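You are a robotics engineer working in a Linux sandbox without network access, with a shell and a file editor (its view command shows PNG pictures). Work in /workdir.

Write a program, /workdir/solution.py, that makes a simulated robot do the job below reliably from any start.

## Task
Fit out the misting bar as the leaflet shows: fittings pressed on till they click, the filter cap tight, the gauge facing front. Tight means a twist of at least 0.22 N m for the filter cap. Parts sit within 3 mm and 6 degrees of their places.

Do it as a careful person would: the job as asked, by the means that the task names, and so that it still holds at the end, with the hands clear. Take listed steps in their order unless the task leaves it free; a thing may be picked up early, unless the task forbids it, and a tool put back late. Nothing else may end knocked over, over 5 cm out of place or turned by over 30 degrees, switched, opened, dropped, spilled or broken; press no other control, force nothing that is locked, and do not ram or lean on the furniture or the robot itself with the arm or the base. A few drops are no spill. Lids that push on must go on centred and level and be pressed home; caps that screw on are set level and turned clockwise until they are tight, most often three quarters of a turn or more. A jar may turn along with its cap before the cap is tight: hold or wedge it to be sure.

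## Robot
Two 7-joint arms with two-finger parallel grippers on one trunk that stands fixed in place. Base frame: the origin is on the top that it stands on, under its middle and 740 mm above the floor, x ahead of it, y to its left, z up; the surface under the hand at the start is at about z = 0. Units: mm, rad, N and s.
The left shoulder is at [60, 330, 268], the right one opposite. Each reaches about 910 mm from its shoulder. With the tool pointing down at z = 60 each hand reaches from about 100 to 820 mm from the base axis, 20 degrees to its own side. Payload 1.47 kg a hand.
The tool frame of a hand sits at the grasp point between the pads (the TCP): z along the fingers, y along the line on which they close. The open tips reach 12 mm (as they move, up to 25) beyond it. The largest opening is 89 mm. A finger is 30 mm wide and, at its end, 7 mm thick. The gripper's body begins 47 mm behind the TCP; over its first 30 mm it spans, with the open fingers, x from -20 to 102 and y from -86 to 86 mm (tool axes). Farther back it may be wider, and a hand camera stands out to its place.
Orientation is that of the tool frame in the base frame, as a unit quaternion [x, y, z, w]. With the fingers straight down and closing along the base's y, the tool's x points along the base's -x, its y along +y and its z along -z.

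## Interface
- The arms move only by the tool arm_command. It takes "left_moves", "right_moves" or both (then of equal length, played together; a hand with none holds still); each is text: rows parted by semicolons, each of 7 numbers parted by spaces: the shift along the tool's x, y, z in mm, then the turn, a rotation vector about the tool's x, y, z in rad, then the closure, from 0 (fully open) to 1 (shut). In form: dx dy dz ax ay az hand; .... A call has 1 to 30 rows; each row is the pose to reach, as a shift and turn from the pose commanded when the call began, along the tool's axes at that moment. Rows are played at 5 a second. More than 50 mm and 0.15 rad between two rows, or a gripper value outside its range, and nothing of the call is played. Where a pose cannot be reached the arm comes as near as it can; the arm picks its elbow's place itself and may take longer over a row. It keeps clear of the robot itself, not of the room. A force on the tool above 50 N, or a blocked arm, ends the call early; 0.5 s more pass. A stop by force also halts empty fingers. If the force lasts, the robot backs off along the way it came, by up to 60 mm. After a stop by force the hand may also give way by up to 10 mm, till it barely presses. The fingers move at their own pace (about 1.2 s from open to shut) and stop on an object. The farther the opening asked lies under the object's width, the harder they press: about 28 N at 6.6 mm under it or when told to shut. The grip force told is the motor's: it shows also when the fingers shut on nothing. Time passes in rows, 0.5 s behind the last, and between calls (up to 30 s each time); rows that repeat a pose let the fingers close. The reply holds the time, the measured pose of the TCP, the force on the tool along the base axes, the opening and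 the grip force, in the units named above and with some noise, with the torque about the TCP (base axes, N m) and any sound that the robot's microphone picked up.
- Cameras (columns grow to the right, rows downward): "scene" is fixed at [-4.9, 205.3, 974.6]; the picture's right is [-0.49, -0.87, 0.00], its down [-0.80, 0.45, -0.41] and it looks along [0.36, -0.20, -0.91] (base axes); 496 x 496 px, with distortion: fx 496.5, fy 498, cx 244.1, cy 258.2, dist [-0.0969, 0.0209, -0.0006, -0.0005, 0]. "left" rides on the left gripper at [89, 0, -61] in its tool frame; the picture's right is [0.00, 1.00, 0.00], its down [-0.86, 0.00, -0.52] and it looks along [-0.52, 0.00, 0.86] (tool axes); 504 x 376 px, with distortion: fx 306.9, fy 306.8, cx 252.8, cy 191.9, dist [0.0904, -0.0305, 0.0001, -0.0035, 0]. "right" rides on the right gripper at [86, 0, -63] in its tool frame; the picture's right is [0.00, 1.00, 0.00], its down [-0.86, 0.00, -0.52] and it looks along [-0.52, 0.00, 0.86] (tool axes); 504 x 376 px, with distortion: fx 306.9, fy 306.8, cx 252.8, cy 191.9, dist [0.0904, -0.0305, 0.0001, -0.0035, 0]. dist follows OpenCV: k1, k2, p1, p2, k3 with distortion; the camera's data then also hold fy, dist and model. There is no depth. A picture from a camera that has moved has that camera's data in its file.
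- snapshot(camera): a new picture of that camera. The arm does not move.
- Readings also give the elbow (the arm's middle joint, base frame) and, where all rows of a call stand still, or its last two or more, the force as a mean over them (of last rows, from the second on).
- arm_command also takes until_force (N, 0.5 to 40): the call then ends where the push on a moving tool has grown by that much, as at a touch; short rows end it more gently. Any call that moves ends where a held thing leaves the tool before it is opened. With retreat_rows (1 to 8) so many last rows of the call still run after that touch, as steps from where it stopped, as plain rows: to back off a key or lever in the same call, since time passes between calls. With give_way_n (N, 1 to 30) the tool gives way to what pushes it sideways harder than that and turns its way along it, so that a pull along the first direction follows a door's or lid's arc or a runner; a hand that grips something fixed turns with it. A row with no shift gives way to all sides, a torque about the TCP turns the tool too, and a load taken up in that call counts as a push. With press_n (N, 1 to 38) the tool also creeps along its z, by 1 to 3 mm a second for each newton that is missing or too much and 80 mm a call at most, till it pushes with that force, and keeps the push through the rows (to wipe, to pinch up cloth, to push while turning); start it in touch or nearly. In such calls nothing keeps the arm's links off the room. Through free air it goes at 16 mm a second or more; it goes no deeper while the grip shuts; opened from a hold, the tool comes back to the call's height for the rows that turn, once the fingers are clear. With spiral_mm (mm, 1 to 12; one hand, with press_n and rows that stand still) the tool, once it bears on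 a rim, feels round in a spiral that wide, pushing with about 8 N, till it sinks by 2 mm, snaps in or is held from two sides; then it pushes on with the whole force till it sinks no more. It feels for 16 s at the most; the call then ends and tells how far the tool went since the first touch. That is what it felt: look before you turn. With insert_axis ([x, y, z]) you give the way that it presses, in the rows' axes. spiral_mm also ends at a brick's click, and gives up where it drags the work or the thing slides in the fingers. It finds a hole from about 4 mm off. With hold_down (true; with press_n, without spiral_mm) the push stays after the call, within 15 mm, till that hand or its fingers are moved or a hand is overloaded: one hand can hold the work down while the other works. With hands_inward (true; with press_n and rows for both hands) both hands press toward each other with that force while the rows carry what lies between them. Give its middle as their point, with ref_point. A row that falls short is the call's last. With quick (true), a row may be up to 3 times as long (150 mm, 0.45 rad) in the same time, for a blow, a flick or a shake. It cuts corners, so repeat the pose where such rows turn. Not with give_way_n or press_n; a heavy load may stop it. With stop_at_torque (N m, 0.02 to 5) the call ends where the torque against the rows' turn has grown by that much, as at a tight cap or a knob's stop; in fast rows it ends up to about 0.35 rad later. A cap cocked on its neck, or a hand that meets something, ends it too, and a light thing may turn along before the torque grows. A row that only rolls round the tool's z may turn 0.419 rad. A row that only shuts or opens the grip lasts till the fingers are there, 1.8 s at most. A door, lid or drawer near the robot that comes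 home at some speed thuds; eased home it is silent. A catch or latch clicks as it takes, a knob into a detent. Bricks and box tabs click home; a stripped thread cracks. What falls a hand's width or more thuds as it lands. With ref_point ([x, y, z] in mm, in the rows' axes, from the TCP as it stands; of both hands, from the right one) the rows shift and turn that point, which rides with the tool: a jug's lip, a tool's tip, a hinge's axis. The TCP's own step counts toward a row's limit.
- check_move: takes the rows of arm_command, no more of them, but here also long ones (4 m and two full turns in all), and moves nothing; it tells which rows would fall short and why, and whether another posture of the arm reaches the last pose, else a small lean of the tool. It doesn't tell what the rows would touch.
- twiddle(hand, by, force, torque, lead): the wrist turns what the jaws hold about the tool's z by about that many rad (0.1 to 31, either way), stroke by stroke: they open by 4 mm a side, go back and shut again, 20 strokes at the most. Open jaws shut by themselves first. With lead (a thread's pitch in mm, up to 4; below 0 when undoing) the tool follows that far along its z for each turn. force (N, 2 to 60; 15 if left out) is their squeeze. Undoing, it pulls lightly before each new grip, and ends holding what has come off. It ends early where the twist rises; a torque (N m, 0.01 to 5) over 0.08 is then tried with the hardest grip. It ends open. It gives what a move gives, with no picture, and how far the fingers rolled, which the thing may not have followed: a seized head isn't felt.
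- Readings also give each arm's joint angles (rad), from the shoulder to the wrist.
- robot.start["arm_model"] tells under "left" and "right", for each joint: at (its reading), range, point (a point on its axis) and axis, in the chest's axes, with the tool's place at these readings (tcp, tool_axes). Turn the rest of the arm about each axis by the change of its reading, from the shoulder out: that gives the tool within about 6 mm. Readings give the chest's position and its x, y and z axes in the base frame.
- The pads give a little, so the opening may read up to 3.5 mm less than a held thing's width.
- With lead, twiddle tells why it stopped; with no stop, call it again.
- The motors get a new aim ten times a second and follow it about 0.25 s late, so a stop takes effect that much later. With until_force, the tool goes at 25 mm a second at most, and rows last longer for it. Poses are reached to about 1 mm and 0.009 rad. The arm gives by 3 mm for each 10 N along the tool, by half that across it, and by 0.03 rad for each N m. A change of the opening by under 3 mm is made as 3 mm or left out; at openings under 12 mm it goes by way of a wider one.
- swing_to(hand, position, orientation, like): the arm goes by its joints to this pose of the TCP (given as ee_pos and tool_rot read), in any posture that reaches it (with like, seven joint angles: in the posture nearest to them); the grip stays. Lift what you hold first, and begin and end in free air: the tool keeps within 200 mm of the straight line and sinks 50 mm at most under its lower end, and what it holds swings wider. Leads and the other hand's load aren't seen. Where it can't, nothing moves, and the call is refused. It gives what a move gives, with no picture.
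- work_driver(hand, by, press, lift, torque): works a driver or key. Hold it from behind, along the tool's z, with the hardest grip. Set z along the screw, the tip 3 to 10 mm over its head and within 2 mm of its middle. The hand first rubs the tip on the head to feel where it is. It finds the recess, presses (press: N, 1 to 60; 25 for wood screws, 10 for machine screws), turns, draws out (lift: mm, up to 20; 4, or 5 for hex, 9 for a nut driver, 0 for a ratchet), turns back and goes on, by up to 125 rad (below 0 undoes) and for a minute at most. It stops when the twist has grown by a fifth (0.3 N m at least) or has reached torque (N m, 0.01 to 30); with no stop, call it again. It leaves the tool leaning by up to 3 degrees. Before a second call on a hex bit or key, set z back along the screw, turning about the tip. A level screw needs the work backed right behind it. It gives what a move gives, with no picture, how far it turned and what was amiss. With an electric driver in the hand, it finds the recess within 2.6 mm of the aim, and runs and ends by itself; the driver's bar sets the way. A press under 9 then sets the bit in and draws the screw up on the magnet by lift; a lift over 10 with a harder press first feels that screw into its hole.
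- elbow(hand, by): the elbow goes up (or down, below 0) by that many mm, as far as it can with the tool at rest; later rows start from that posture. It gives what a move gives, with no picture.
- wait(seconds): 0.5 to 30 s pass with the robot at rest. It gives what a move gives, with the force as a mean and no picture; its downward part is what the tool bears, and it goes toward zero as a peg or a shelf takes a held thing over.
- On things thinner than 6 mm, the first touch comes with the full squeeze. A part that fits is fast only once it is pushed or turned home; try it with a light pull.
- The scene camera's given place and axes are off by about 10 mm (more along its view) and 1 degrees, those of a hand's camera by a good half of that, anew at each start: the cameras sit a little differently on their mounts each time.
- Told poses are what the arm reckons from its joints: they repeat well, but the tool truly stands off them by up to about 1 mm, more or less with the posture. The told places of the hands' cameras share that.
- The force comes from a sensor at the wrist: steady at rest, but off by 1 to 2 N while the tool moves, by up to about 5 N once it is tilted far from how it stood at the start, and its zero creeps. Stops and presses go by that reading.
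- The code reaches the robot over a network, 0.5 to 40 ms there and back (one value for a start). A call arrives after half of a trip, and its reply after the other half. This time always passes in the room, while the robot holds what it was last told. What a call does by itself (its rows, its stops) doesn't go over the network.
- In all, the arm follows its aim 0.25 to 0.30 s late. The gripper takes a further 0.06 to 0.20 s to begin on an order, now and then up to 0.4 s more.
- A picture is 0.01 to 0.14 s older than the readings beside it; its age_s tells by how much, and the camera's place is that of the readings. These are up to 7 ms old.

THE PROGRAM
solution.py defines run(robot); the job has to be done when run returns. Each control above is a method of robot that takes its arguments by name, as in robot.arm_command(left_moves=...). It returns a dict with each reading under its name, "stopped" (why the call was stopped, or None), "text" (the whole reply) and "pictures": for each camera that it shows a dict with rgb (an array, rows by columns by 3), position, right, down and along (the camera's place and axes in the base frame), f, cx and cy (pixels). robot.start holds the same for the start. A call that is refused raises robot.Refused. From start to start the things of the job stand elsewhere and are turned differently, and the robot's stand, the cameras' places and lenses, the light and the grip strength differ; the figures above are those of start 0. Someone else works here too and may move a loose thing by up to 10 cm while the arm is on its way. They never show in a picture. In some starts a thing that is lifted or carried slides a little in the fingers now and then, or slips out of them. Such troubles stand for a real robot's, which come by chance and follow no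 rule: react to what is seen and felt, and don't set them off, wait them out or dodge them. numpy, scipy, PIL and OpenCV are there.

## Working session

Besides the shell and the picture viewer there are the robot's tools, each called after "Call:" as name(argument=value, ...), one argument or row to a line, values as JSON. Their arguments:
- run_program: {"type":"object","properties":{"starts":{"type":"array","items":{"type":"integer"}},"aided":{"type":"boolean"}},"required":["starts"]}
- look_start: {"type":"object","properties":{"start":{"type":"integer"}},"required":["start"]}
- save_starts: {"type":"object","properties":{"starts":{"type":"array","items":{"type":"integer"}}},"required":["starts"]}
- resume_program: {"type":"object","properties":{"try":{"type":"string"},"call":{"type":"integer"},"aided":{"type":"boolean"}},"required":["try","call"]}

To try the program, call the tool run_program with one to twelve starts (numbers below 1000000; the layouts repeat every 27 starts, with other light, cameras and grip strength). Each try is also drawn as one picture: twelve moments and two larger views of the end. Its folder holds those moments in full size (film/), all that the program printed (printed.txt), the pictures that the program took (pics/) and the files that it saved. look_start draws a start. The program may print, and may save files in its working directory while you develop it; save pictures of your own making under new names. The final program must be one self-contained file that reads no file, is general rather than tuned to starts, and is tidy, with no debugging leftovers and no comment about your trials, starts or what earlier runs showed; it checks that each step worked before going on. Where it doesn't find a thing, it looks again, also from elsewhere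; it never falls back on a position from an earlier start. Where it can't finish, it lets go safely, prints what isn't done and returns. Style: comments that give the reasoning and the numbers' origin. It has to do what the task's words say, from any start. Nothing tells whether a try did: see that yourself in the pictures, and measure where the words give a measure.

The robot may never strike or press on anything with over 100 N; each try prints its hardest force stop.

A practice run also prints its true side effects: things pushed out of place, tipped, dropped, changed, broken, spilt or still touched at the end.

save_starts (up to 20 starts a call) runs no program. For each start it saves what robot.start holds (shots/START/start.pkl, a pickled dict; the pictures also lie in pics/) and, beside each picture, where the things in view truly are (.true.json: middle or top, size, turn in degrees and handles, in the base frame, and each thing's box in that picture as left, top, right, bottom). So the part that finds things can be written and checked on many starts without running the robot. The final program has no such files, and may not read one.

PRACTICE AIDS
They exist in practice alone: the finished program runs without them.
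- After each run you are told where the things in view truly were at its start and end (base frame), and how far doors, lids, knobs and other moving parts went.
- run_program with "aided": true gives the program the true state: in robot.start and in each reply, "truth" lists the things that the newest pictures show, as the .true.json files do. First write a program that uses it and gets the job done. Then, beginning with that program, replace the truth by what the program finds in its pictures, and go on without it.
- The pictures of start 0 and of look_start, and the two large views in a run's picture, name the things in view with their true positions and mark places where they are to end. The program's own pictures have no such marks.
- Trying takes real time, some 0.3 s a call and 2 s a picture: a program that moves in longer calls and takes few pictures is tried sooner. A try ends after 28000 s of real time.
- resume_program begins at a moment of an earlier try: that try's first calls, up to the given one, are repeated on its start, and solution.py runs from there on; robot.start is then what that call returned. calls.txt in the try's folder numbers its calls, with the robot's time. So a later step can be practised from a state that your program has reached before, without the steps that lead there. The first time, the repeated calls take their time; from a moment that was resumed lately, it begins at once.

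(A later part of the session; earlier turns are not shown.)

```bash
cd /workdir && cat src/c_vision.py
```

```text
# --------------------------------------------------------------------------------------
# Seeing. Pictures become maps of how well each pixel fits each colour of the kit; a thing
# is located by laying its outline on the edges of these maps in several pictures at once.
# --------------------------------------------------------------------------------------


def ramp(value, zero, one):
    return np.clip((value - zero) / (one - zero), 0, 1)


TABLE_TINT = np.array([-0.18, 0.16])  # the table's log ratios of red and blue to green, in white light


def colour_maps(rgb, casts):
    """Membership from 0 to 1 in each colour. Log ratios to green don't change with shade;
    the ramps lie in the gaps between the materials' measured ratios. `casts` gathers the
    camera's colour cast, picture by picture, as read from the table."""
    level = np.log(cv2.GaussianBlur(rgb.astype(np.float32), (0, 0), 0.6) + 8)
    u, v = level[..., 0] - level[..., 1], level[..., 2] - level[..., 1]
    bluish = (v - u > 0.22) & (v - u < 0.55)
    if bluish.mean() > 0.15:
        casts.append([np.median(u[bluish]), np.median(v[bluish])] - TABLE_TINT)
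    cast = np.float32(np.median(casts, 0) if casts else (0, 0))
    u, v, light = u - cast[0], v - cast[1], level.max(-1)
    light = light - np.median(light)
    gold, redness, blueness = -u - v, u + 0.5 * v, v + 0.4 * u
    grey = ramp(np.hypot(u - 0.035, v + 0.055), 0.19, 0.12)  # warmed by light from the boards
    warm = ramp(u, -0.15, 0) * ramp(redness, 0.35, 0.2)
    maps = {
        "red": ramp(redness, 0.22, 0.42),
        "yellow": warm * ramp(gold, 0.35, 0.7),
        "brass": warm * ramp(gold, 0.17, 0.29) * ramp(gold, 1.0, 0.7),
        "green": ramp(gold, 0.25, 0.55) * ramp(u, 0, -0.2),
        "blue": ramp(blueness, 0.15, 0.27) * ramp(u, 0.2, 0.05),
        "white": grey * ramp(light, -0.3, 0.1),
        "metal": grey,
        "steel": grey,
        "black": ramp(light, -0.45, -0.85) * ramp(np.hypot(u, v), 0.45, 0.25),
        "wood": warm * ramp(v, -0.1, -0.18) * ramp(gold, 0.35, 0.22) * ramp(u - 0.2 * light, 0.3, 0.2),
        "rack": warm * ramp(u - 0.2 * light, 0.17, 0.27) * ramp(gold, 0.28, 0.18),
        "table": ramp(v - u, 0.08, 0.2) * ramp(blueness, 0.27, 0.15),
        "none": np.zeros_like(u),
    }
    return np.uint8(np.stack([maps[c] for c in COLOURS]) * 255)


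def sample(image, pixels):
    """Bilinear look-up at pixels (rows, columns, 2); zero outside the picture."""
    return cv2.remap(image, pixels.astype(np.float32), None, cv2.INTER_LINEAR).astype(np.float32)


class View:
    """A picture of a hand's camera, taken while that hand or the other one is the `worker`.
    `open` marks the pixels that no hand or load hides, `past_fingers` those that may show the load."""

    def __init__(self, picture, hand, worker):
        self.hand, self.tool, self.told = hand, worker.pose, told_camera(picture)
        self.rgb = np.ascontiguousarray(picture["rgb"])
        self.maps = colour_maps(self.rgb, hand.casts)
        self.focal = np.array([picture["f"], picture.get("fy", picture["f"])])
        self.centre = np.array([picture["cx"], picture["cy"]])
        self.lens = np.asarray(picture.get("dist", np.zeros(5)), float)
        self.open = np.zeros(self.rgb.shape[:2], np.uint8)
        self.open[2:-2, 2:-2] = 255
        # More is left out round the fingers while the camera's place on the hand is still uncertain.
        for corners in finger_corners(hand.gap)[[0, 1, 2, 4, 5, 6]]:
            self.cover(self.open, carry(hand.pose, swollen(corners, 0 if hand.calibrated else 9)))
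        self.past_fingers = self.open.copy()
        near_side = np.sign(carry(inverse(self.tool), self.eye)[1])
        for corners in hand_corners(worker.gap) if worker is not hand else ():
            for image in [self.open] + [self.past_fingers] * int(near_side * corners[:, 1].mean() > -1):
                self.cover(image, carry(self.tool, swollen(corners, 1)))
        for piece in worker.part.shape.pieces if worker.part else ():
            self.cover(self.open, carry(self.tool @ worker.grasp, swollen(piece.corners, 2)))

    @property
    def camera(self):
        return self.told @ self.hand.correction

    @property
    def eye(self):
        return self.camera[:3, 3]

    def project(self, points):
        local = carry(inverse(self.camera), points)
        # Points far outside the field of view are held at its rim, where the lens model still holds.
        flat = np.clip(local[..., :2] / np.maximum(local[..., 2:], 1e-3), -1.3, 1.3)
        x, y = flat[..., 0], flat[..., 1]
        k1, k2, p1, p2, k3 = self.lens
        square = x * x + y * y
        radial = 1 + square * (k1 + square * (k2 + square * k3))
        bent = np.stack([x * radial + 2 * p1 * x * y + p2 * (square + 2 * x * x),
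                         y * radial + 2 * p2 * x * y + p1 * (square + 2 * y * y)], -1)
        return bent * self.focal + self.centre

    def cover(self, image, corners):
        """Blanks the outline of a convex solid."""
        if carry(inverse(self.camera), corners)[:, 2].min() > 5:
            cv2.fillConvexPoly(image, cv2.convexHull(np.int32(np.round(self.project(corners)))), 0)

    def without(self, others):
        """This view, less the pixels that other things account for, save those that a part may lie on."""
        view = copy.copy(self)
        view.open = self.open.copy()
        for other in others:
            for piece in (piece for piece in other.shape.pieces if not other.flat or piece.corners[:, 2].max() > RACK_TOP):
                self.cover(view.open, carry(other.pose, piece.corners))
        return view

    def of_load(self, part, stand, others):
        """This view in the worker's tool frame, for the part that it holds; None if the stand
        doesn't show. The camera is put where the stand in this very picture says it is, which
        takes out the errors of both arms. Whatever else has the part's colour is left out."""
        seen = fit([self], stand.shape, stand.pose, SIGHTED, others)
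        if agreement([self], stand.shape, seen, others)[0] < MATCHED:
            return None
        view, alike = copy.copy(self), set(part.shape.colours) - {"black", "none"}
        view.open, view.told = self.past_fingers.copy(), stand.pose @ inverse(seen) @ self.told
        for other in (stand, *others):
            for piece in (piece for piece in other.shape.pieces if piece.colour in alike):
                view.cover(view.open, carry(other.pose, swollen(piece.corners, 1.5)))
        view.told = inverse(self.tool) @ view.told
        return view

    def colour_at(self, colours, pixels):
        """Membership of each pixel (nearest look-up) in its colour, and whether it is in view."""
        rows, columns = self.open.shape
        u = np.clip(pixels[..., 0] + 0.5, 0, columns - 1).astype(int)
        v = np.clip(pixels[..., 1] + 0.5, 0, rows - 1).astype(int)
        return self.maps[colours, v, u] / 255, self.open[v, u] > 0


def struck(shape, eye, points, reach, colours=None):
    """Whether the line from the eye through each point, `reach` times as long, meets a piece
    (of the point's colour, if colours are given). All in the shape's frame."""
    rays = (points - eye) * reach
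    towards = shape.middles - eye
    along = np.clip(rays @ towards.T / dot(rays, rays)[:, None], 0, 1)
    near = dot(towards, towards) - 2 * along * (rays @ towards.T) + along ** 2 * dot(rays, rays)[:, None] < shape.radii ** 2
    ray, piece = np.nonzero(near if colours is None else near & (colours[:, None] == shape.colours))
    height = (shape.planes[..., :3] @ eye + shape.planes[..., 3])[piece]
    rate = (shape.planes[piece, :, :3] @ rays[ray, :, None])[..., 0]
    share = -height / np.where(np.abs(rate) < 1e-9, 1e-9, rate)
    enter = np.where(rate < -1e-9, share, 0).max(1, initial=0)
    leave = np.where(rate >= -1e-9, share, 1).min(1, initial=1)
    result = np.zeros(len(points), bool)
    result[ray[enter < leave]] = True
    return result


class Outline:
    """The points of a shape's outline that a view shows, with the way out of it at each."""

    def __init__(self, view, shape, frame, others=()):
        self.view = view
        eye = carry(inverse(frame), view.eye)
        sight = shape.points - eye
        facing = dot(shape.normals, sight[:, None])
        colours = shape.colours[shape.owner]
        rim = np.flatnonzero((facing[:, 0] * facing[:, 1] < 0) & (colours != "none"))
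        points, colours = shape.points[rim], colours[rim]
        out = unit(np.cross(shape.tangents[rim], sight[rim]))
        out *= np.sign(dot(out, shape.normals[rim].sum(1)))[:, None]
        # A point counts if nothing hides it, and if no piece of its own colour lies beside it.
        lifted = points + 0.1 * out - 0.4 * unit(sight[rim])
        beside = points + out * length(sight[rim])[:, None] * 1.5 / view.focal[0]
        shown = ~struck(shape, eye, lifted, 1) & ~struck(shape, eye, beside, 2, colours)
        self.whole = shown.sum()
        for other in others:
            into = inverse(other.pose)
            shown &= ~struck(other.shape, carry(into, view.eye), carry(into @ frame, lifted), 0.99)
        shown &= view.colour_at(0, view.project(carry(frame, points)))[1]
        self.points, self.out = points[shown], out[shown]
        self.colours = np.array([COLOURS.index(c) for c in colours[shown]], int)
        self.pieces = shape.owner[rim][shown]

    def match(self, frame, reach):
        """Searches `reach` pixels in and out for the edge at which each point's colour ends.
        Returns the points, their pixels per mm of motion, the edges' offsets and their clarity."""
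        view = self.view
        points, out = carry(frame, self.points), self.out @ frame[:3, :3].T
        pixels = view.project(points)
        way = view.project(points + 0.1 * out) - pixels
        offsets = np.arange(-reach - 2, reach + 2.1, 0.5)
        line = pixels[:, None] + unit(way)[:, None] * offsets[:, None]
        member = np.zeros(line.shape[:2], np.float32)
        for colour in np.unique(self.colours):
            member[self.colours == colour] = sample(view.maps[colour], line[self.colours == colour]) / 255
        rgb, in_view = sample(view.rgb, line), sample(view.open, line) > 250
        # The colour must end within 2 px of the edge; the picture's own slope then places it finely.
        ending = np.maximum(member[:, :-8] - member[:, 8:], 0) * (in_view[:, :-8] & in_view[:, 8:])
        slope = length(rgb[:, 6:-2] - rgb[:, 2:-6])
        offsets = offsets[4:-4]
        rating = ending * np.sqrt(slope) * np.exp(-0.5 * (offsets / reach) ** 2)
        best, row = rating.argmax(1), np.arange(len(points))
        near = np.abs(offsets - offsets[best, None]) <= 1.5
        peak = np.maximum(slope - 0.7 * (slope * near).max(1, keepdims=True), 0) * near + 1e-6 * near
        clarity = ending[row, best] * ramp(slope[row, best], 4, 14)
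        return points, out * 10 * length(way)[:, None], peak @ offsets / peak.sum(1), clarity


FREE = np.array([8, 8, 8, 0.4, 0.4, 0.4])  # how far a first guess may be off: mm and rad, along the base axes
RESTING = np.array([8, 8, 0.2, 1e-3, 1e-3, 0.4])  # the same for a part that rests on a level surface
FLAT = np.array([15, 15, 1e-3, 1e-6, 1e-6, 0.1])  # and for a large thing that stands flat on the table
SIGHTED = np.array([2, 2, 1, 0.003, 0.003, 0.006])  # how far a known thing may seem off through an arm's own errors
IN_HAND = np.array([3, 1.2, 3, 0.04, 0.1, 0.04])  # a part between the pads, along the tool's axes
MATCHED = 0.24  # the least agreement of a thing that is there; an empty place matches about 0.1 by chance


def outlines(views, shape, frame, others=()):
    found = [Outline(view, shape, frame, others) for view in views]
    return [o for o in found if len(o.points) >= 6]


def edge_equations(outline, frame, reach, pivot):
    """The weighted rows that tie a small motion about the pivot to the edges found."""
    points, rate, offset, clarity = outline.match(frame, reach)
    weight = np.sqrt(clarity / (1 + (offset / (0.35 * reach)) ** 2))
    # The errors of one picture go together, so its points count as 30 at the most.
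    weight *= np.sqrt(min(1, 30 / len(points))) / 0.4
    return np.hstack([rate, np.cross(points - pivot, rate)]) * weight[:, None], offset * weight


def fit(views, shape, frame, spread=FREE, others=(), reaches=(6, 4, 3, 2)):
    """Moves a shape till its outline lies on the edges (Gauss-Newton). `spread` tells how
    far it is likely to be from the pose given."""
    moved = np.zeros(6)
    for reach in reaches:
        seen = outlines(views, shape, frame, others)
        for _ in range(2 if seen else 0):
            pivot = carry(frame, shape.middle)
            rows, offsets = (np.concatenate(part) for part in zip(*(edge_equations(o, frame, reach, pivot) for o in seen)))
            rows = rows * spread
            step = np.linalg.solve(rows.T @ rows + np.eye(6), rows.T @ offsets - moved)
            moved += step
            frame = about(pivot, spread * step) @ frame
    return frame


def agreement(views, shape, frame, others=()):
    """The share of a shape's visible outline that lies on an edge of the right colour, and
    how many whole outlines the pictures show between them."""
    shares, weights = [], []
    for outline in outlines(views, shape, frame, others):
        _, _, offset, clarity = outline.match(frame, 3)
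        # Bare steel often mirrors what lies beside it, so a missing edge there says little.
        trust = np.where(outline.colours == COLOURS.index("steel"), 0.3, 1)
        shares.append(np.average(np.sqrt(clarity) * np.exp(-0.5 * (offset / 1.2) ** 2), weights=trust))
        weights.append(len(offset) / outline.whole)
    # A quarter of a picture of no agreement is counted in, so that a glimpse proves little.
    return np.dot(shares, weights) / (sum(weights) + 0.25), sum(weights)


TABLE = (80, -650), (640, 780)  # the corners of the area in which the job's things may be
MOUNT = np.array([8, 8, 8, 0.012, 0.012, 0.012])  # how far a camera may sit off its told place, by the task's figures


def reconcile(hand, sightings, thing):
    """A first guess at a camera's true place, from the poses that single pictures give a thing."""
    first = levelled(sightings[0][1])
    pixels = np.array([view.project(carry(frame, thing.shape.middles)) for view, frame in sightings])

    def misfit(moved):
        hand.correction, thing.pose = twist(moved[:6] * MOUNT), first @ twist(moved[6:] * FLAT)
        seen = np.array([view.project(carry(thing.pose, thing.shape.middles)) for view, _ in sightings])
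        return np.r_[(seen - pixels).ravel() / 5, moved]

    misfit(least_squares(misfit, np.zeros(12), loss="soft_l1").x)


def calibrate(hand, views, things, reaches=(8, 5, 3, 2, 2)):
    """Finds the camera's true place on its hand together with the poses of flat-standing
    things: only the right place makes pictures from different sides agree."""
    size = 6 * len(things)
    spread = np.r_[np.tile(FLAT, len(things)), MOUNT]
    moved = np.r_[np.zeros(size), step_of(hand.correction)] / spread
    for reach in reaches:
        seen = [(k, o) for k, t in enumerate(things) for o in outlines(views, t.shape, t.pose)]
        for _ in range(3):
            normal, right = np.eye(size + 6), -moved
            for k, outline in seen:
                thing, view = things[k], outline.view
                rows, offsets = edge_equations(outline, thing.pose, reach, thing.middle)
                full = np.zeros((len(rows), size + 6))
                full[:, 6 * k:6 * k + 6] = rows
                if view.hand is hand:
                    about_eye = np.hstack([rows[:, :3], rows[:, 3:] + np.cross(thing.middle - view.eye, rows[:, :3])])
                    full[:, size:] = -about_eye @ np.kron(np.eye(2), view.camera[:3, :3])
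                full *= spread
                normal, right = normal + full.T @ full, right + full.T @ offsets
            step = np.linalg.solve(normal, right)
            moved, step = moved + step, (step * spread).reshape(-1, 6)
            for thing, own in zip(things, step):
                thing.pose = about(thing.middle, own) @ thing.pose
            hand.correction = hand.correction @ twist(step[-1])


def patches(views, mark, low, high):
    """The places where the pictures agree on a patch of colour, the most telling first."""
    colour, width, height = mark
    xs, ys = (np.arange(low[k], high[k], width / 5) for k in (0, 1))
    points = np.stack(np.meshgrid(xs, ys, [height], indexing="ij"), -1)[:, :, 0]
    total, seen = 0, 0.5
    for view in views:
        member, shown = view.colour_at(COLOURS.index(colour), view.project(points))
        total, seen = total + member * shown, seen + shown
    share = total / seen
    # A patch of the right width stands out from its surroundings; a wide area does not.
    rating = cv2.GaussianBlur(share, (0, 0), 1.5) - 0.8 * cv2.GaussianBlur(share, (0, 0), 6)
    peaks = (rating == cv2.dilate(rating, np.ones((9, 9)))) & (rating > 0.07) & (seen > 1)
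    return points[peaks][np.argsort(-rating[peaks])]


def sight_stand(view, stand):
    """The stand's pose by one picture of a camera that is not yet calibrated, and its agreement.
    The three coloured rings stand evenly in a row; the fit may also move it up, down and askew."""
    found = [patches([view], (colour, 22, 50), *TABLE)[:8] for colour in RISERS]
    green, yellow, red = (places[k] for places, k in zip(found, grid(*[np.arange(len(places)) for places in found])))
    misfit = length(green + red - 2 * yellow) + 0.5 * np.abs(length(red - green) - RINGS["red"] + RINGS["green"])
    frames = [pose(yellow[k] * [1, 1, 0]) @ turn(UP, heading(red[k] - green[k])) @ pose((-RINGS["yellow"], -ROW, 0))
              for k in np.argsort(misfit)[:3] if misfit[k] < 25]
    frames = [fit([view], stand.shape, frame, FLAT + [0, 0, 10, 0.012, 0.012, 0], (), (12, 8, 5, 3, 2)) for frame in frames]
    return max(((frame, agreement([view], stand.shape, frame)[0]) for frame in frames), key=lambda f: f[1], default=(None, 0))


def colour_score(views, thing, frames):
    """How well each pose puts the thing's inside on its colours and its shell off them."""
    means = []
    for spots in (thing.inside, thing.shell):
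        points, total, seen = carry(frames, spots[:, :3]), 0, 0.3
        for view in views:
            member, shown = view.colour_at(spots[:, 3].astype(int), view.project(points))
            total, seen = total + member * shown, seen + shown
        counted = (frames[..., 2:3, 2] < 0.96) | (spots[:, 2] > thing.spigot - 1)  # an upright spigot is hidden
        means.append(dot(total / seen, counted) / counted.sum(-1))
    return means[0] - 0.5 * means[1]


def hovering(part, frames, space):
    """How far each pose floats over what lies under it. Upright on a rack, a spigot is in a hole."""
    points = carry(frames, part.shape.corners[::2])
    height = (points[..., 2] - space.ground(points)).min(-1)
    racked = (frames[..., 2, 2] > 0.96) & (space.ground(frames[..., :3, 3]) == RACK_TOP)
    return height + part.spigot * racked


def buried(thing, frame, others):
    """Whether a thing in this pose would reach well into another, as the leaflet's drawings would."""
    points = carry(frame, thing.shape.corners[::3] * 0.8 + thing.shape.middle * 0.2)
    return any(np.mean(o.shape.depth(carry(inverse(o.pose), points)).max(1) > 0.5) > 0.15
               for o in others if thing.flat or o.name != "board")


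def apart(thing, frame, other):
    """How far the ends of a thing's axis (of a flat thing: its corners) lie apart in two poses."""
    marks = thing.shape.corners if thing.flat else thing.shape.middle * [[0], [2]]
    return length(carry(frame, marks) - carry(other, marks)).max()


def rough_poses(views, thing, mark, place, space):
    """Climbs toward the best colour score from many orientations at a patch, each by 30
    random steps at a time. Returns every climber's score and pose."""
    frames = turn(UP, thing.yaws)
    if not thing.flat:
        frames = np.concatenate([frames @ turn(X, 90 * DEG), turn(UP, np.arange(7) * np.pi / 7), frames[:1] @ turn(Y, np.pi)])
    spots = thing.inside[thing.inside[:, 3] == COLOURS.index(mark[0]), :3]
    frames = pose((place - carry(frames, RANDOM.choice(spots, 30))) * [1, 1, 0], frames[:, None, :3, :3])
    size = length(thing.shape.corners - thing.shape.middle).max()
    stir = max(mark[1], 18) * np.r_[0.15, 0.15, 0, np.array([not thing.flat, not thing.flat, 1]) * 0.15 / size]
    for scale in (1, 1, 0.7, 0.5, 0.3, 0):
        frames = frames.reshape(-1, 4, 4)
        if not thing.flat:
            frames = raised(frames, -hovering(thing, frames, space))
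        scores = colour_score(views, thing, frames).reshape(-1, 30)
        best = frames[30 * np.arange(len(scores)) + scores.argmax(1)]
        steps = RANDOM.normal(size=(len(best), 30, 6)) * stir * scale * (np.arange(30) > 0)[:, None]
        frames = about(carry(best, thing.shape.middle)[:, None], steps) @ best[:, None]
    return list(zip(scores.max(1), best))


def facing_views(views, place, count):
    """The pictures that show a place largest."""
    showing = [v for v in views if v.colour_at(0, v.project(place[None]))[1][0]]
    return sorted(showing, key=lambda v: length(v.eye - place))[:count]


def merit(views, thing, frame, others):
    """How sure it is that a thing stands in a pose: by its edges, its colours and its footing."""
    score = (agreement(views, thing.shape, frame, others)[0] + colour_score(views, thing, frame)) / 2
    if not thing.flat:
        space = Space(others)
        score -= 0.03 * max(abs(hovering(thing, frame, space)) - 3, 0) + space.covered(carry(frame, thing.shape.middle[None]))[0]
    # Seen from above, a part looks much the same on its head, but seldom stands so.
    return score - buried(thing, frame, others) - (frame[2, 2] < -0.5) * (0.3 if thing.squat else 0.06)


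def laid_down(part, frame, space):
    """The nearest pose in which a part rests on what lies under it, which tells its tilt
    better than pictures from above do. None if there is none, as when an edge props it up."""
    downs = part.rests @ frame[:3, :3].T
    down, middle = downs[downs[:, 2].argmin()], carry(frame, part.shape.middle)
    frame = about(middle, np.r_[0, 0, 0, swivel(down, -UP)]) @ frame
    height = hovering(part, frame, space)
    level = space.ground(carry(frame, part.shape.corners)).max() == space.ground(middle)
    return raised(frame, -height) if level and abs(height) < 5 and angle(down, -UP) < 30 * DEG else None


def settle(views, thing, frame, others, stages=4):
    """Refines a rough pose; returns it with its merit."""
    spread, reaches = (FLAT, (12, 8, 5, 3)) if thing.flat else (FREE, (6, 4, 3, 2))
    frame = fit(views, thing.shape, frame, spread, others, reaches[:stages])
    score = merit(views, thing, frame, others)
    resting = None if thing.flat else laid_down(thing, frame, Space(others))
    if resting is not None:
        resting = fit(views, thing.shape, resting, RESTING, others, reaches[stages - 2:stages])
        rested = merit(views, thing, resting, others)
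        if rested > score - 0.08:  # a free fit always does a little better
            return resting, rested
    return frame, score


def search(views, thing, others, low=TABLE[0], high=TABLE[1]):
    """The best pose for a thing within an area, and its merit."""
    others = [t for t in others if t.pose is not None and t is not thing]
    views = [view.without(others) for view in views]
    space = Space(others)
    rough = []
    for mark in thing.marks:
        places = patches(views, mark, low, high)
        for place in places[(space.round_points(places) > 0) & ~space.covered(places)][:3]:
            near = views if thing.flat else facing_views(views, place, 6)
            rough += [(score, frame, near) for score, frame in rough_poses(near, thing, mark, place, space)
                      if not buried(thing, frame, others)]
    # Colours tell the place well but the orientation poorly: the edges decide among the best.
    distinct = []
    for score, frame, near in sorted(rough, key=lambda r: -r[0]):
        if len(distinct) < 12 and all(apart(thing, frame, other) > 8 for other, _ in distinct):
            distinct.append((frame, near))
    tried = sorted(((*settle(near, thing, frame, others, 2), near) for frame, near in distinct), key=lambda t: -t[1])
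    return max((settle(near, thing, frame, others) for frame, _, near in tried[:3]), key=lambda f: f[1], default=(None, 0))


def locate_load(views, part, grasp):
    """Where a held part is in the tool's frame, and its agreement. Besides the grasp given,
    the best of many slides and swivels along the pads are tried."""
    x, z, tilt = grid(np.arange(-12, 13, 3), np.arange(-12, 13, 3), np.arange(-40, 41, 10) * DEG)
    starts = about((0, 0, 18), np.column_stack([x, 0 * x, z, 0 * x, tilt, 0 * x])) @ grasp
    frames = [fit(views, part.shape, start, IN_HAND) for start in (grasp, *starts[np.argsort(-colour_score(views, part, starts))[:4]])]
    scores = [agreement(views, part.shape, frame)[0] - 0.004 * apart(part, frame, grasp) for frame in frames]
    return frames[np.argmax(scores)], max(scores)


def doubt(views, shape, frame):
    """How far across its axis a held part's foot may be off, by the edges found: one sigma, in mm."""
    rows = np.vstack([np.diag(1 / IN_HAND), *(edge_equations(o, frame, 2, frame[:3, 3])[0] for o in outlines(views, shape, frame))])
    across = frame[:3, :2]
    return np.sqrt(np.linalg.eigvalsh(across.T @ np.linalg.inv(rows.T @ rows)[:3, :3] @ across)[-1])


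def choose_rack(views, board):
    """Gives a board the rack, long or short, that the pictures show on it."""
    shapes = [board_shape(rack_length) for rack_length in RACK_LENGTHS]
    fits = [(shape, fit(views, shape, board.pose @ turn(UP, half), FLAT, (), (8, 5, 3))) for shape in shapes for half in (0, np.pi)]
    board.shape, board.pose = max(fits, key=lambda found: agreement(views, *found)[0])


def needle_contrast(view, face):
    """How much darker than its flanks the line is on which a dial's needle rests: from the
    hub down to the left. `face` has its origin in the middle of that side of the gauge."""
    along, aside, right, up = np.meshgrid(np.arange(0, 13), [0, -5, 5], np.arange(-2, 2.1, 0.5), np.arange(-2, 2.1), indexing="ij")
    points = np.stack([right + (aside - along) * 0.707, up - (aside + along) * 0.707, 0 * up], -1)
    pixels = view.project(carry(face, points.reshape(-1, 3))).reshape(13 * 3, -1, 2)
    level = np.log(sample(view.rgb, pixels)[..., 1] + 8).reshape(13, 3, -1)
    return np.max(np.median(level[:, 1:].min(1) - level[:, 0], 0))


def find_clutter(views, known):
    """Whatever else is large and stands on the table, as balls: a block of 16 mm cells from
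    which every cell is carved away through which a picture shows the table."""
    cells = np.stack(np.meshgrid(np.arange(70, 660, 16), np.arange(-800, 800, 16), np.arange(8, 280, 16), indexing="ij"), -1)
    points = cells.reshape(-1, 3)
    seen, bare = np.zeros((2, len(points)))
    for view in views:
        member, shown = view.colour_at(COLOURS.index("table"), view.project(points))
        seen, bare = seen + shown, bare + member * shown
    solid = ((seen >= 2) & (bare < 0.8)).reshape(cells.shape[:3])
    feet = cells[:, :, 0].reshape(-1, 3)
    clear_of_known = Space(known, floor=-np.inf).round_points(feet) > 25
    # Loose parts are under 64 mm wide and so don't count.
    solid[..., 0] = ndimage.binary_opening(solid[..., 0] & clear_of_known.reshape(solid.shape[:2]), np.ones((4, 4)))
    solid = np.logical_and.accumulate(solid, axis=2)
    skin = solid & ~ndimage.binary_erosion(solid)
    clutter = Thing("clutter", Shape([drum("none", -2, -1, 1)], np.insert(cells[skin], 3, 13, axis=1)), [])
    clutter.pose = pose()
    return clutter
```

```bash
cd /workdir && cat src/d_space.py src/e_hand.py
```

```text
# --------------------------------------------------------------------------------------
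# Keeping clear. A light thing is pushed away without any force stop, so every pose and
# path is checked against a model of the hand and of everything that was seen.
# --------------------------------------------------------------------------------------

WIDEST = 88.8
PAD_HALF, PAD_LENGTH = 15.0, 37.0


def tip_reach(gap):
    """How far the fingertips stand beyond the TCP: they swing on an arc (found by touch)."""
    return np.interp(gap, [0, 20, 40, 60, WIDEST], [25.2, 26.1, 25.2, 22.1, 13.1])


def fingertip(gap):
    """The middle of the inner edge of the fingertip on the tool's +y side."""
    gap = np.asarray(gap, float)
    return np.stack([0 * gap, gap / 2, tip_reach(gap)], -1)


# A finger's pad, its backing, its link and its knuckle, as (low, high) from that edge.
FINGER_BOXES = np.array([((-15.5, 0, -PAD_LENGTH), (15.5, 6.5, 0)), ((-8.5, 0, -41), (8.5, 13, -7)),
                         ((-15, 1, -53), (15, 32, -39)), ((-16, 1, -92), (16, 51, -51))])


def finger_corners(gap):
    """The corners of both fingers' boxes in the tool frame: (..., box, corner, 3)."""
    one = np.array([box_corners(*box) for box in FINGER_BOXES]) + fingertip(gap)[..., None, None, :]
    return np.concatenate([one, one * [1, -1, 1]], -3)


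# Palm, body, the block at its back, camera, camera stalk and wrist, each 3 mm over size.
BODY_BOXES = np.array([((-25, -55, -78), (34, 55, -42)), ((-40, -55, -153), (40, 55, -72)),
                       ((-61, -18, -121), (-30, 18, -75)), ((69, -16, -100), (113, 16, -59)),
                       ((33, -16, -128), (92, 16, -88)), ((-42, -53, -200), (42, 53, -150))], float)
BODY_CORNERS = np.vstack([box_corners(*box) for box in BODY_BOXES])
HAND_BALLS = np.array(rod((0, 0, -150), (0, 0, -90), 64) + rod((0, -62, -45), (0, 62, -45), 36) + rod((0, -35, 0), (0, 35, 0), 28)
                      + rod((50, 0, -105), (92, 0, -80), 30))  # the same more roughly, for the other arm
HAND_BOX = np.array([(-61, -96, -200), (113, 96, 27)], float)


def hand_corners(gap):
    return np.concatenate([finger_corners(gap), BODY_CORNERS.reshape(-1, 8, 3)])


WRIST = (0, 0, -247)  # where the last two joints' axes pass each other, in the tool frame

# The arms' own columns, with the berth that the robot keeps, and the mast between them:
# its foot, the plate on that, and its rod.
ROBOT_BALLS = np.array(rod((60, 330, -20), (60, 330, 290), 72) + rod((60, -330, -20), (60, -330, 290), 72) + rod((0, 0, 0), (0, 0, 45), 50)
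                       + rod((0, 13, 95), (63, 13, 95), 15) + rod((0, -13, 95), (63, -13, 95), 15) + rod((0, 0, 100), (-150, 0, 700), 30))


class Space:
    """The obstacles of the moment, in the base frame."""

    def __init__(self, things, balls=ROBOT_BALLS, floor=0.0):
        things = [t for t in things if t.pose is not None]
        self.floor = floor
        self.balls = np.vstack([np.reshape(balls, (-1, 4))] + [moved_balls(t.pose, t.shape.balls) for t in things])
        self.slabs = [(inverse(t.pose @ frame), low, high) for t in things for frame, low, high in t.shape.slabs]

    def from_flats(self, points):
        """Distance from points to the table and the slabs."""
        room = points[..., 2] - self.floor
        for into, low, high in self.slabs:
            room = np.minimum(room, box_distance(carry(into, points), low, high))
        return room

    def ground(self, points):
        """The height of the table, board, rack or plate under each point. Their outermost
        3 mm don't count, or a part that lies against one would seem to lie on it."""
        height = np.zeros(points.shape[:-1])
        for into, low, high in self.slabs:
            if into[2, 2] > 0.99 and high[2] <= RACK_TOP:
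                flat = carry(into, points)[..., :2]
                height = np.maximum(height, high[2] * ((flat > low[:2] + 3) & (flat < high[:2] - 3)).all(-1))
        return height

    def from_balls(self, balls):
        """The room between each set of balls (sets, balls, 4) and the obstacles' balls."""
        room, others = np.full(len(balls), np.inf), self.balls
        for k in range(balls.shape[1] if len(others) else 0):
            centres = balls[:, k, :3]
            square = dot(centres, centres)[:, None] - 2 * centres @ others[:, :3].T + dot(others[:, :3], others[:, :3])
            room = np.minimum(room, (np.sqrt(np.abs(square)) - others[:, 3]).min(-1) - balls[:, k, 3])
        return room

    def round_balls(self, balls):
        """The room left round each set of balls."""
        return np.minimum((self.from_flats(balls[..., :3]) - balls[..., 3]).min(-1), self.from_balls(balls))

    def round_points(self, points):
        return self.round_balls(np.insert(points, 3, 0, axis=1)[:, None])

    def covered(self, points):
        """Whether some obstacle stands on the table right under each point."""
        return self.from_balls(np.insert(points * [1, 1, 0] + 8 * UP, 3, 0, axis=1)[:, None]) < -1

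    def under_hand(self, tools, gap):
        """The room between the hand, at each tool pose, and the table and the slabs."""
        fingers = finger_corners(np.broadcast_to(gap, len(tools))).reshape(len(tools), 64, 3)
        return np.minimum(*(self.from_flats(carry(tools, corners)).min(-1) for corners in (fingers, BODY_CORNERS)))

    def beside_hand(self, tools, gap, enough=30.0):
        """The room between the hand and the obstacles' balls, counted up to `enough`."""
        room, places = np.full(len(tools), float(enough)), tools[:, :3, 3]
        extent = places.min(0, initial=np.inf), places.max(0, initial=-np.inf)
        balls = self.balls[box_distance(self.balls[:, :3], *extent) - self.balls[:, 3] < 215 + enough]  # the hand's length
        points = carry(inverse(tools), balls[:, :3])
        tool, ball = np.nonzero(box_distance(points, *HAND_BOX) - balls[:, 3] < enough)
        points = points[tool, ball]
        points[:, 1] = np.abs(points[:, 1])
        from_tip = points - fingertip(np.broadcast_to(gap, len(tools))[tool])
        gaps = [box_distance(points, *box) for box in BODY_BOXES] + [box_distance(from_tip, *box) for box in FINGER_BOXES]
        np.minimum.at(room, tool, np.min(gaps, 0) - balls[ball, 3])
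        return room

    def round_hand(self, tools, gap):
        return np.minimum(self.under_hand(tools, gap), self.beside_hand(tools, gap))


class Chain:
    """An arm's kinematics, from the joint axes that the robot tells at the start."""

    def __init__(self, model, chest):
        self.at = np.array(model["at"])
        self.low, self.high = np.array(model["range"]).T
        self.points = carry(chest, model["point"] + [model["tcp"]])
        self.axes = unit(np.array(model["axis"]) @ chest[:3, :3].T)
        self.tool = chest[:3, :3] @ Rotation.from_matrix(np.transpose(model["tool_axes"])).as_matrix()
        self.shoulder = self.points[0]
        self.crosses = np.array([np.cross(np.eye(3), axis) for axis in self.axes])

    def forward(self, joints):
        """Tool poses, and the points and axes of the joints, for a stack of postures."""
        change = (joints - self.at)[..., None, None]
        turns = np.eye(3) + np.sin(change) * self.crosses + (1 - np.cos(change)) * (self.crosses @ self.crosses)
        axes, place = np.eye(3), np.tile(self.shoulder, (len(joints), 1))
        places, lines = [], []
        for j in range(7):
            axes = axes @ turns[:, j]
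            places.append(place)
            lines.append(axes @ self.axes[j])
            place = place + axes @ (self.points[j + 1] - self.points[j])
        return pose(place, axes @ self.tool), np.stack(places, 1), np.stack(lines, 1)

    def solve(self, tools, joints):
        """Damped Newton steps to the tool poses. The third joint keeps the elbow's swivel."""
        joints, error = joints.copy(), np.ones(len(joints))
        live = np.arange(len(joints))
        for _ in range(30):
            reached, places, lines = self.forward(joints[live])
            swing = Rotation.from_matrix(tools[live, :3, :3] @ np.swapaxes(reached[:, :3, :3], 1, 2)).as_rotvec()
            miss = np.hstack([(tools[live, :3, 3] - reached[:, :3, 3]) / 300, swing])  # 300 mm count as 1 rad
            error[live] = np.abs(miss).max(1)
            rates = np.concatenate([np.cross(lines, reached[:, None, :3, 3] - places) / 300, lines], 2)
            rates[:, 2] = 0
            step = (rates @ np.linalg.solve(np.swapaxes(rates, 1, 2) @ rates + 1e-3 * np.eye(6), miss[..., None]))[..., 0]
            joints[live] += step / np.maximum(1, 2 * np.abs(step).max(1, keepdims=True))
            live = live[error[live] > 3e-4]
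            if not len(live):
                break
        joints[:, ::2] = (joints[:, ::2] + np.pi) % (2 * np.pi) - np.pi
        return joints, error < 2e-3

    def strain(self, joints):
        """How awkward postures are: near a limit, folded, stretched or with a straight wrist."""
        spare, wrist = np.minimum(joints - self.low, self.high - joints), np.abs(joints[:, 5])
        cost = (0.6 * np.abs(joints[:, 2]) + 5 * np.maximum(0.45 - spare, 0).sum(1) + 1.0 * (joints[:, 5] < 0)
                + 5 * np.maximum(0.6 - wrist, 0) + 3 * np.maximum(np.abs(joints[:, 3] - 1.85) - 0.85, 0))
        return np.where((spare.min(1) < 0.08) | (wrist < 0.3) | (joints[:, 3] < 0.65), np.inf, cost)

    def link_balls(self, joints):
        """Balls round the elbow, the forearm and the wrist."""
        tools, places, _ = self.forward(joints)
        elbow, wrist, flange = places[:, 3], places[:, 5], places[:, 6]
        centres = [elbow + (wrist - elbow) * share for share in np.linspace(0, 1, 6)]
        centres += [flange, carry(tools, (0, 0, -200)), carry(tools, (0, 0, -250))]
        radii = np.broadcast_to([[75.], [70], [65], [65], [65], [65], [48], [48], [58]], (len(joints), 9, 1))
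        return np.concatenate([np.stack(centres, 1), radii], 2)

    def arm_balls(self, joints):
        """The whole arm as the other one has to avoid it. The shoulder's housing stands out to
        the inner side, and the upper arm rises from there."""
        tools, places, lines = self.forward(joints[None])
        housing = self.shoulder + 78 * lines[0, 1] * self.axes[0, 2]
        knee = housing + 0.3 * (places[0, 2] - self.shoulder)
        return np.vstack([rod(housing, knee, 58), rod(knee, places[0, 2], 58), self.link_balls(joints[None])[0], moved_balls(tools[0], HAND_BALLS)])

    def postures(self, tools, space, rise=0.0):
        """For each tool pose the easiest posture, at the top of a straight rise, and its strain.
        Close to the shoulder the wrist may have to bend backward or be turned over."""
        joints, cost = self.postures_like(tools, space, rise, grid([0, -0.5, 0.5, -1, 1], [0], [1.3]))
        cramped = np.flatnonzero(np.isinf(cost) & (length((carry(tools, WRIST) - self.shoulder)[:, :2]) < 380))
        if len(cramped):
            joints[cramped], cost[cramped] = self.postures_like(tools[cramped], space, rise, grid([0, -0.7, 0.7, -1.5, 1.5], [0, -2, 2], [-0.8]))
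        return joints, cost

    def postures_like(self, tools, space, rise, seeds):
        """The same, starting from these swivels of the elbow and turns and bends of the wrist."""
        count = len(seeds[0])
        index, seed = grid(np.arange(len(tools)), np.arange(count))
        joints = np.zeros((len(index), 7))
        joints[:, [2, 4, 5]], joints[:, 3] = np.transpose(seeds)[seed], 1.9
        joints[:, 0] = self.axes[0, 2] * heading(carry(tools, WRIST)[index] - self.shoulder) - 0.6 * joints[:, 2]
        joints[:, 6] = step_of(inverse(self.forward(joints)[0]) @ tools[index])[:, 5] * self.roll_sense()
        cost = np.zeros(len(index))
        for height in sorted({0.0, rise}):
            live = np.flatnonzero(np.isfinite(cost))
            if not len(live):
                break
            solved, reached = self.solve(raised(tools[index[live]], height), joints[live])
            jumped = (np.abs(solved - joints[live]).max(1) > 1.2) | (solved[:, 5] * joints[live, 5] < 0)
            joints[live] = solved
            cost[live] = np.where(reached & ~(jumped & (height > 0)), np.maximum(cost[live], self.strain(solved)), np.inf)
            live = np.flatnonzero(np.isfinite(cost))
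            room = space.round_balls(self.link_balls(joints[live]))
            cost[live] += np.where(room > 3, np.maximum(25 - room, 0) / 30, np.inf)
        best = cost.reshape(-1, count).argmin(1) + np.arange(len(tools)) * count
        return joints[best], cost[best]

    def perch(self, joints, height):
        """The posture that a straight rise from the one given leads to, as far as it is easy."""
        tool = self.forward(joints[None])[0]
        for rise in np.linspace(0, height, 2 + int(max(height, 0) / 30))[1:] if height > 0 else ():
            solved, reached = self.solve(raised(tool, rise), joints[None])
            if not reached[0] or self.strain(solved)[0] > self.strain(joints[None])[0] + 1:
                break
            joints = solved[0]
        return joints

    def tool_at(self, joints):
        return self.forward(joints[None])[0][0]

    def roll_sense(self):
        return np.sign(self.axes[6] @ self.tool[:, 2])


# --------------------------------------------------------------------------------------
# Moving a hand.
# --------------------------------------------------------------------------------------


BERTH = 20.0  # the room that is kept on the way through free air
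LOOKING_DOWN = leaning_tools(circle(12), np.array([0, 17, 34]) * DEG, circle(6))
LOOKING_ACROSS = leaning_tools(circle(18), np.array([25, 37, 50]) * DEG, circle(12))


def told_camera(picture):
    axes = np.column_stack([picture["right"], picture["down"], picture["along"]])
    return pose(picture["position"], Rotation.from_matrix(axes).as_matrix())


class Hand:
    """One arm with its gripper and camera. `link.reply` holds the newest readings."""

    def __init__(self, side, link):
        self.side, self.link, self.robot = side, link, link.robot
        start = link.reply
        chest = pose(start["chest position"], np.transpose(start["chest axes"]))
        self.chain = Chain(link.robot.start["arm_model"][side], chest)
        self.outward = np.sign(self.chain.shoulder[1])
        self.commanded, self.opening = self.pose, WIDEST  # what was last asked for
        self.trail = []  # the postures that it has swung from since it left its rest
        self.part, self.grasp = None, None  # what it holds, and that part's pose in the tool frame
        self.taken, self.hold, self.origin = None, None, None  # what it last went for, how, and from where
        self.aim, self.mishaps = self.pose, []  # the pose it last made for, and those that failed
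        self.mount = inverse(self.pose) @ told_camera(start["pictures"][side])
        self.correction = pose()  # from the camera's told place to its true one
        self.calibrated, self.casts = False, []

    def reading(self, name):
        return np.array(self.link.reply[f"{self.side}_{name}"], float)

    @property
    def pose(self):
        return pose(self.reading("ee_pos"), Rotation.from_quat(self.reading("tool_rot")).as_matrix())

    @property
    def joints(self):
        return self.reading("joint angles")

    @property
    def gap(self):
        return float(self.reading("finger_gap"))

    @property
    def force(self):
        return self.reading("contact_force")

    @property
    def torque(self):
        """About the vertical."""
        return self.reading("wrist_torque")[2]

    @property
    def foot_height(self):
        """The height of the lowest point of what it holds."""
        return np.inf if self.part is None else carry(self.pose @ self.grasp, self.part.shape.corners)[:, 2].min()

    def order(self, control, **arguments):
        """Calls a control and returns why it stopped, unless what was held has gone."""
        stopped = self.link.call(control, **arguments)["stopped"]
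        if self.part is not None and self.opening == 0 and self.gap < min(self.hold.width - 5, 8):
            part, self.part = self.part, None
            part.whereabouts = self.pose[:3, 3]
            raise Slipped(f"the {part.name} slipped out")
        return stopped

    def play(self, steps, **options):
        """Plays rows of shifts and turns along the tool's axes; returns why they stopped."""
        closure = np.clip(1 - self.opening / WIDEST, 0, 1)
        rows = ";".join(" ".join(f"{v:.4f}" for v in (*step, closure)) for step in steps)
        stopped = self.order("arm_command", **{f"{self.side}_moves": rows}, **options)
        self.commanded = self.pose if stopped or "ref_point" in options else self.commanded @ twist(steps[-1])
        return stopped

    def rows_to(self, target, stride):
        """Rows count from the commanded pose. Where the hand has not followed that as closely
        as it does in free air, they are reckoned from where it is."""
        lag = step_of(inverse(self.commanded) @ self.pose)
        step = step_of(inverse(self.commanded if length(lag[:3]) < 1.5 and length(lag[3:]) < 0.015 else self.pose) @ target)
        count = int(np.clip(np.ceil(max(length(step[:3]) / stride, length(step[3:]) / 0.12)), 1, 30))
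        return np.outer(np.arange(1, count + 1) / count, step)

    def glide(self, target, stride=40.0):
        """A straight move through free air."""
        stopped = self.play(self.rows_to(target, stride))
        if stopped or length(self.pose[:3, 3] - target[:3, 3]) > 5:
            raise Setback(f"the {self.side} hand did not get there: {stopped or 'out of reach'}")

    def feel(self, target, force, stride=3.0):
        """A slow straight move that ends at a touch; returns whether there was one."""
        return bool(self.play(self.rows_to(target, stride), until_force=force))

    def shift(self, by, rows=1, **options):
        """A step along the base axes from the commanded pose, for use under load."""
        step = np.r_[self.pose[:3, :3].T @ by, 0, 0, 0]
        return self.play(np.outer(np.arange(1, rows + 1) / rows, step), **options)

    def roll(self, by, sink=0.0, pace=0.12, **options):
        """Turns the hand about its own axis, by `pace` rad a row, while it advances along it."""
        rows = int(abs(by) / pace) + 1
        return self.play(np.outer(np.arange(1, rows + 1) / rows, [0, 0, sink, 0, 0, by]), **options)

    def swivel(self, by, pivot, **options):
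        """Turns the hand about the vertical through a pivot."""
        rows = int(abs(by) / 0.12) + 1
        return self.play(np.outer(np.arange(1, rows + 1) / rows, np.r_[0, 0, 0, by * self.pose[2, :3]]),
                         ref_point=carry(inverse(self.pose), pivot).tolist(), **options)

    def grip(self, opening):
        if abs(opening - self.opening) > 0.5:
            self.opening = opening
            self.play(np.zeros((1, 6)))

    def lower(self, target, force=6.0):
        """A straight move toward things, slow enough to stop at one that was not seen."""
        if self.feel(target, force, 25.0) or length(self.pose[:3, 3] - target[:3, 3]) > 5:
            raise Setback(f"something is in the {self.side} hand's way")

    def rise(self, height):
        """Straight up by that much, or as far as the arm goes with ease."""
        height = self.chain.tool_at(self.chain.perch(self.joints, height))[2, 3] - self.chain.tool_at(self.joints)[2, 3]
        if height > 5:
            self.glide(raised(self.pose, height))

    def relax(self, free):
        """Takes back the arm's push, given the force that it read in free air. The figures
        are the arm's give in mm per N, sideways and downward."""
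        push = self.force - free
        if length(push) > 3:
            self.shift(push * [0.3, 0.3, 0.6])

    def room(self, tools, space):
        """The room round the hand and what it holds."""
        room = space.round_hand(tools, self.gap)
        return room if self.part is None else np.minimum(room, space.round_balls(moved_balls(tools @ self.grasp, self.part.shape.balls)))

    def clear_swing(self, start, stop, space):
        """Whether there is room on the way between two postures."""
        joints = np.linspace(start, stop, 3 + int(np.abs(stop - start).max() / 0.1))
        if self.part is not None and np.any((np.abs(joints[:, 5]) < 0.2) & (np.abs(np.cos(joints[:, 4])) < 0.6)):
            return False  # with a load the robot does not pass this singular posture
        room = np.minimum(self.room(self.chain.forward(joints)[0], space), space.round_balls(self.chain.link_balls(joints)))
        # The ends are what they are; on the way no less room than there is accepted.
        return room.min() >= min(BERTH, room[0] - 2, room[-1] - 2)

    def legs(self, start, stop):
        """The stops that a swing needs, since the robot keeps within 200 mm of the straight
        line and sinks 50 mm at most. It can't stop with its wrist straight."""
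        joints = np.linspace(start, stop, 21)
        places = self.chain.forward(joints)[0][:, :3, 3]
        line = places[-1] - places[0]
        share = np.clip((places - places[0]) @ line / max(line @ line, 1e-6), 0, 1)
        bent = [k for k in (10, 8, 12, 6, 14) if abs(joints[k, 5]) > 0.3]
        if not bent or (length(places - places[0] - np.outer(share, line)).max() < 160 and places[:, 2].min() > places[[0, -1], 2].min() - 35):
            return [stop]
        return self.legs(start, joints[bent[0]]) + self.legs(joints[bent[0]], stop)

    def tucked(self, joints):
        """A high, elbow-up posture, fingers down, that faces the same way as the one given."""
        wrist = self.chain.forward(joints[None])[1][0, 5] - self.chain.shoulder
        return np.array([self.chain.axes[0, 2] * heading(wrist), -0.5, 0, 1.95, 0, np.pi - 1.45, joints[6]])

    def ways_round(self, goal, space):
        """Postures to go by: none, then ever higher ones, then chance ones near those."""
        first, last = self.tucked(self.joints), self.tucked(goal)
        between = (first + last) / 2
        # A wrist that is bent backward is first turned to where it can bend forward in its own plane.
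        out, back = ([[np.r_[tucked[0], -0.2, 0, 2.3, 0, -0.45, tucked[6]]] * int(end[5] < 0) for tucked, end in ((first, self.joints), (last, goal))])
        plain = [[], [(2 * between + self.joints + goal) / 4], [between], [first], [last], [first, last]]
        yield from plain
        yield from ([*out, *way, *back] for way in plain if out or back)
        for _ in range(60):
            vias = [first, last] + RANDOM.uniform(0, 0.6, (2, 1)) * [self.joints - first, goal - last] + RANDOM.normal(0, 0.25, (2, 7))
            tools = self.chain.forward(vias)[0]
            if np.isfinite(self.chain.strain(vias)).all() and tools[:, 2, 3].min() > 200 and self.room(tools, space).min() > BERTH:
                yield [*out, *vias, *back]

    def travel(self, goal, space):
        """Swings to a posture; returns whether there was a way that the robot accepts."""
        refusals = 0
        for way in self.ways_round(goal, space):
            stretches = list(zip([self.joints, *way], [*way, goal]))
            if refusals < 5 and all(self.clear_swing(*stretch, space) for stretch in stretches):
                try:
                    for stretch in stretches:
                        for joints in self.legs(*stretch):
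                            self.swing(joints)
                    return True
                except self.robot.Refused:
                    refusals += 1
        return False

    def swing(self, joints):
        if np.abs(joints - self.joints).max() < 0.01:
            return
        tool, start = self.chain.tool_at(joints), self.joints
        stopped = self.order("swing_to", hand=self.side, position=tool[:3, 3].tolist(), like=joints.tolist(),
                             orientation=Rotation.from_matrix(tool[:3, :3]).as_quat().tolist())
        self.commanded = tool
        self.trail.append(start)
        if stopped:
            raise Setback(f"the {self.side} hand's swing was stopped: {stopped}")

    def step_back(self, space):
        """Undoes the last swing; returns whether that could be done."""
        if not self.trail or not self.clear_swing(self.joints, self.trail[-1], space):
            return False
        self.swing(self.trail[-1])
        del self.trail[-2:]
        return True

    def viewpoints(self, tools, target, distances, space, dislike):
        """The best postures, with the tool in one of these orientations, from which the camera
        sees a point; `dislike` rates lines of sight."""
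        # The target is put 9 degrees off the picture's middle, on the side away from the fingers.
        sights = (tools @ self.mount)[:, :3, :3] @ unit([0, -0.16, 1])
        which, distance = grid(range(len(tools)), distances)
        tools, cost = tools[which], dislike(sights)[which] + distance / 100
        tools[:, :3, 3] = target - sights[which] * distance[:, None] - tools[:, :3, :3] @ self.mount[:3, 3]
        good = np.flatnonzero(np.isfinite(cost))
        good = good[self.room(tools[good], space) >= BERTH]
        joints, strain = self.chain.postures(tools[good], space)
        cost = cost[good] + strain + 0.25 * np.abs(joints - self.joints).max(1)
        return [joints[k] for k in np.argsort(cost)[:5] if np.isfinite(cost[k])]

    def as_obstacle(self, joints):
        """Balls round the arm in a posture and round what it holds."""
        load = moved_balls(self.chain.tool_at(joints) @ self.grasp, self.part.shape.balls) if self.part else np.zeros((0, 4))
        return np.vstack([self.chain.arm_balls(joints), load])

    def rest_posture(self):
        """Curled up and turned to the back, which leaves the other arm most room."""
        return np.array([self.chain.axes[0, 2] * self.outward * 155 * DEG, -0.1, 0, 1.85, 0, 2.1, self.joints[6]])

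    def distrust(self, tools):
        """A cost for poses like those in which things went wrong before."""
        cost = np.zeros(len(tools))
        for failed in self.mishaps:
            change = step_of(inverse(failed) @ tools)
            cost += 4 * np.exp(-(length(change[:, :3]) / 50) ** 2 - (length(change[:, 3:]) / (25 * DEG)) ** 2)
        return cost


class Link:
    """Passes calls to the robot and keeps the newest readings and sounds."""

    def __init__(self, robot):
        self.robot, self.reply, self.sounds = robot, robot.start, []

    def call(self, name, **arguments):
        self.reply = getattr(self.robot, name)(**arguments)
        if self.reply.get("heard"):
            self.sounds.append(str(self.reply["heard"]))
        return self.reply
```

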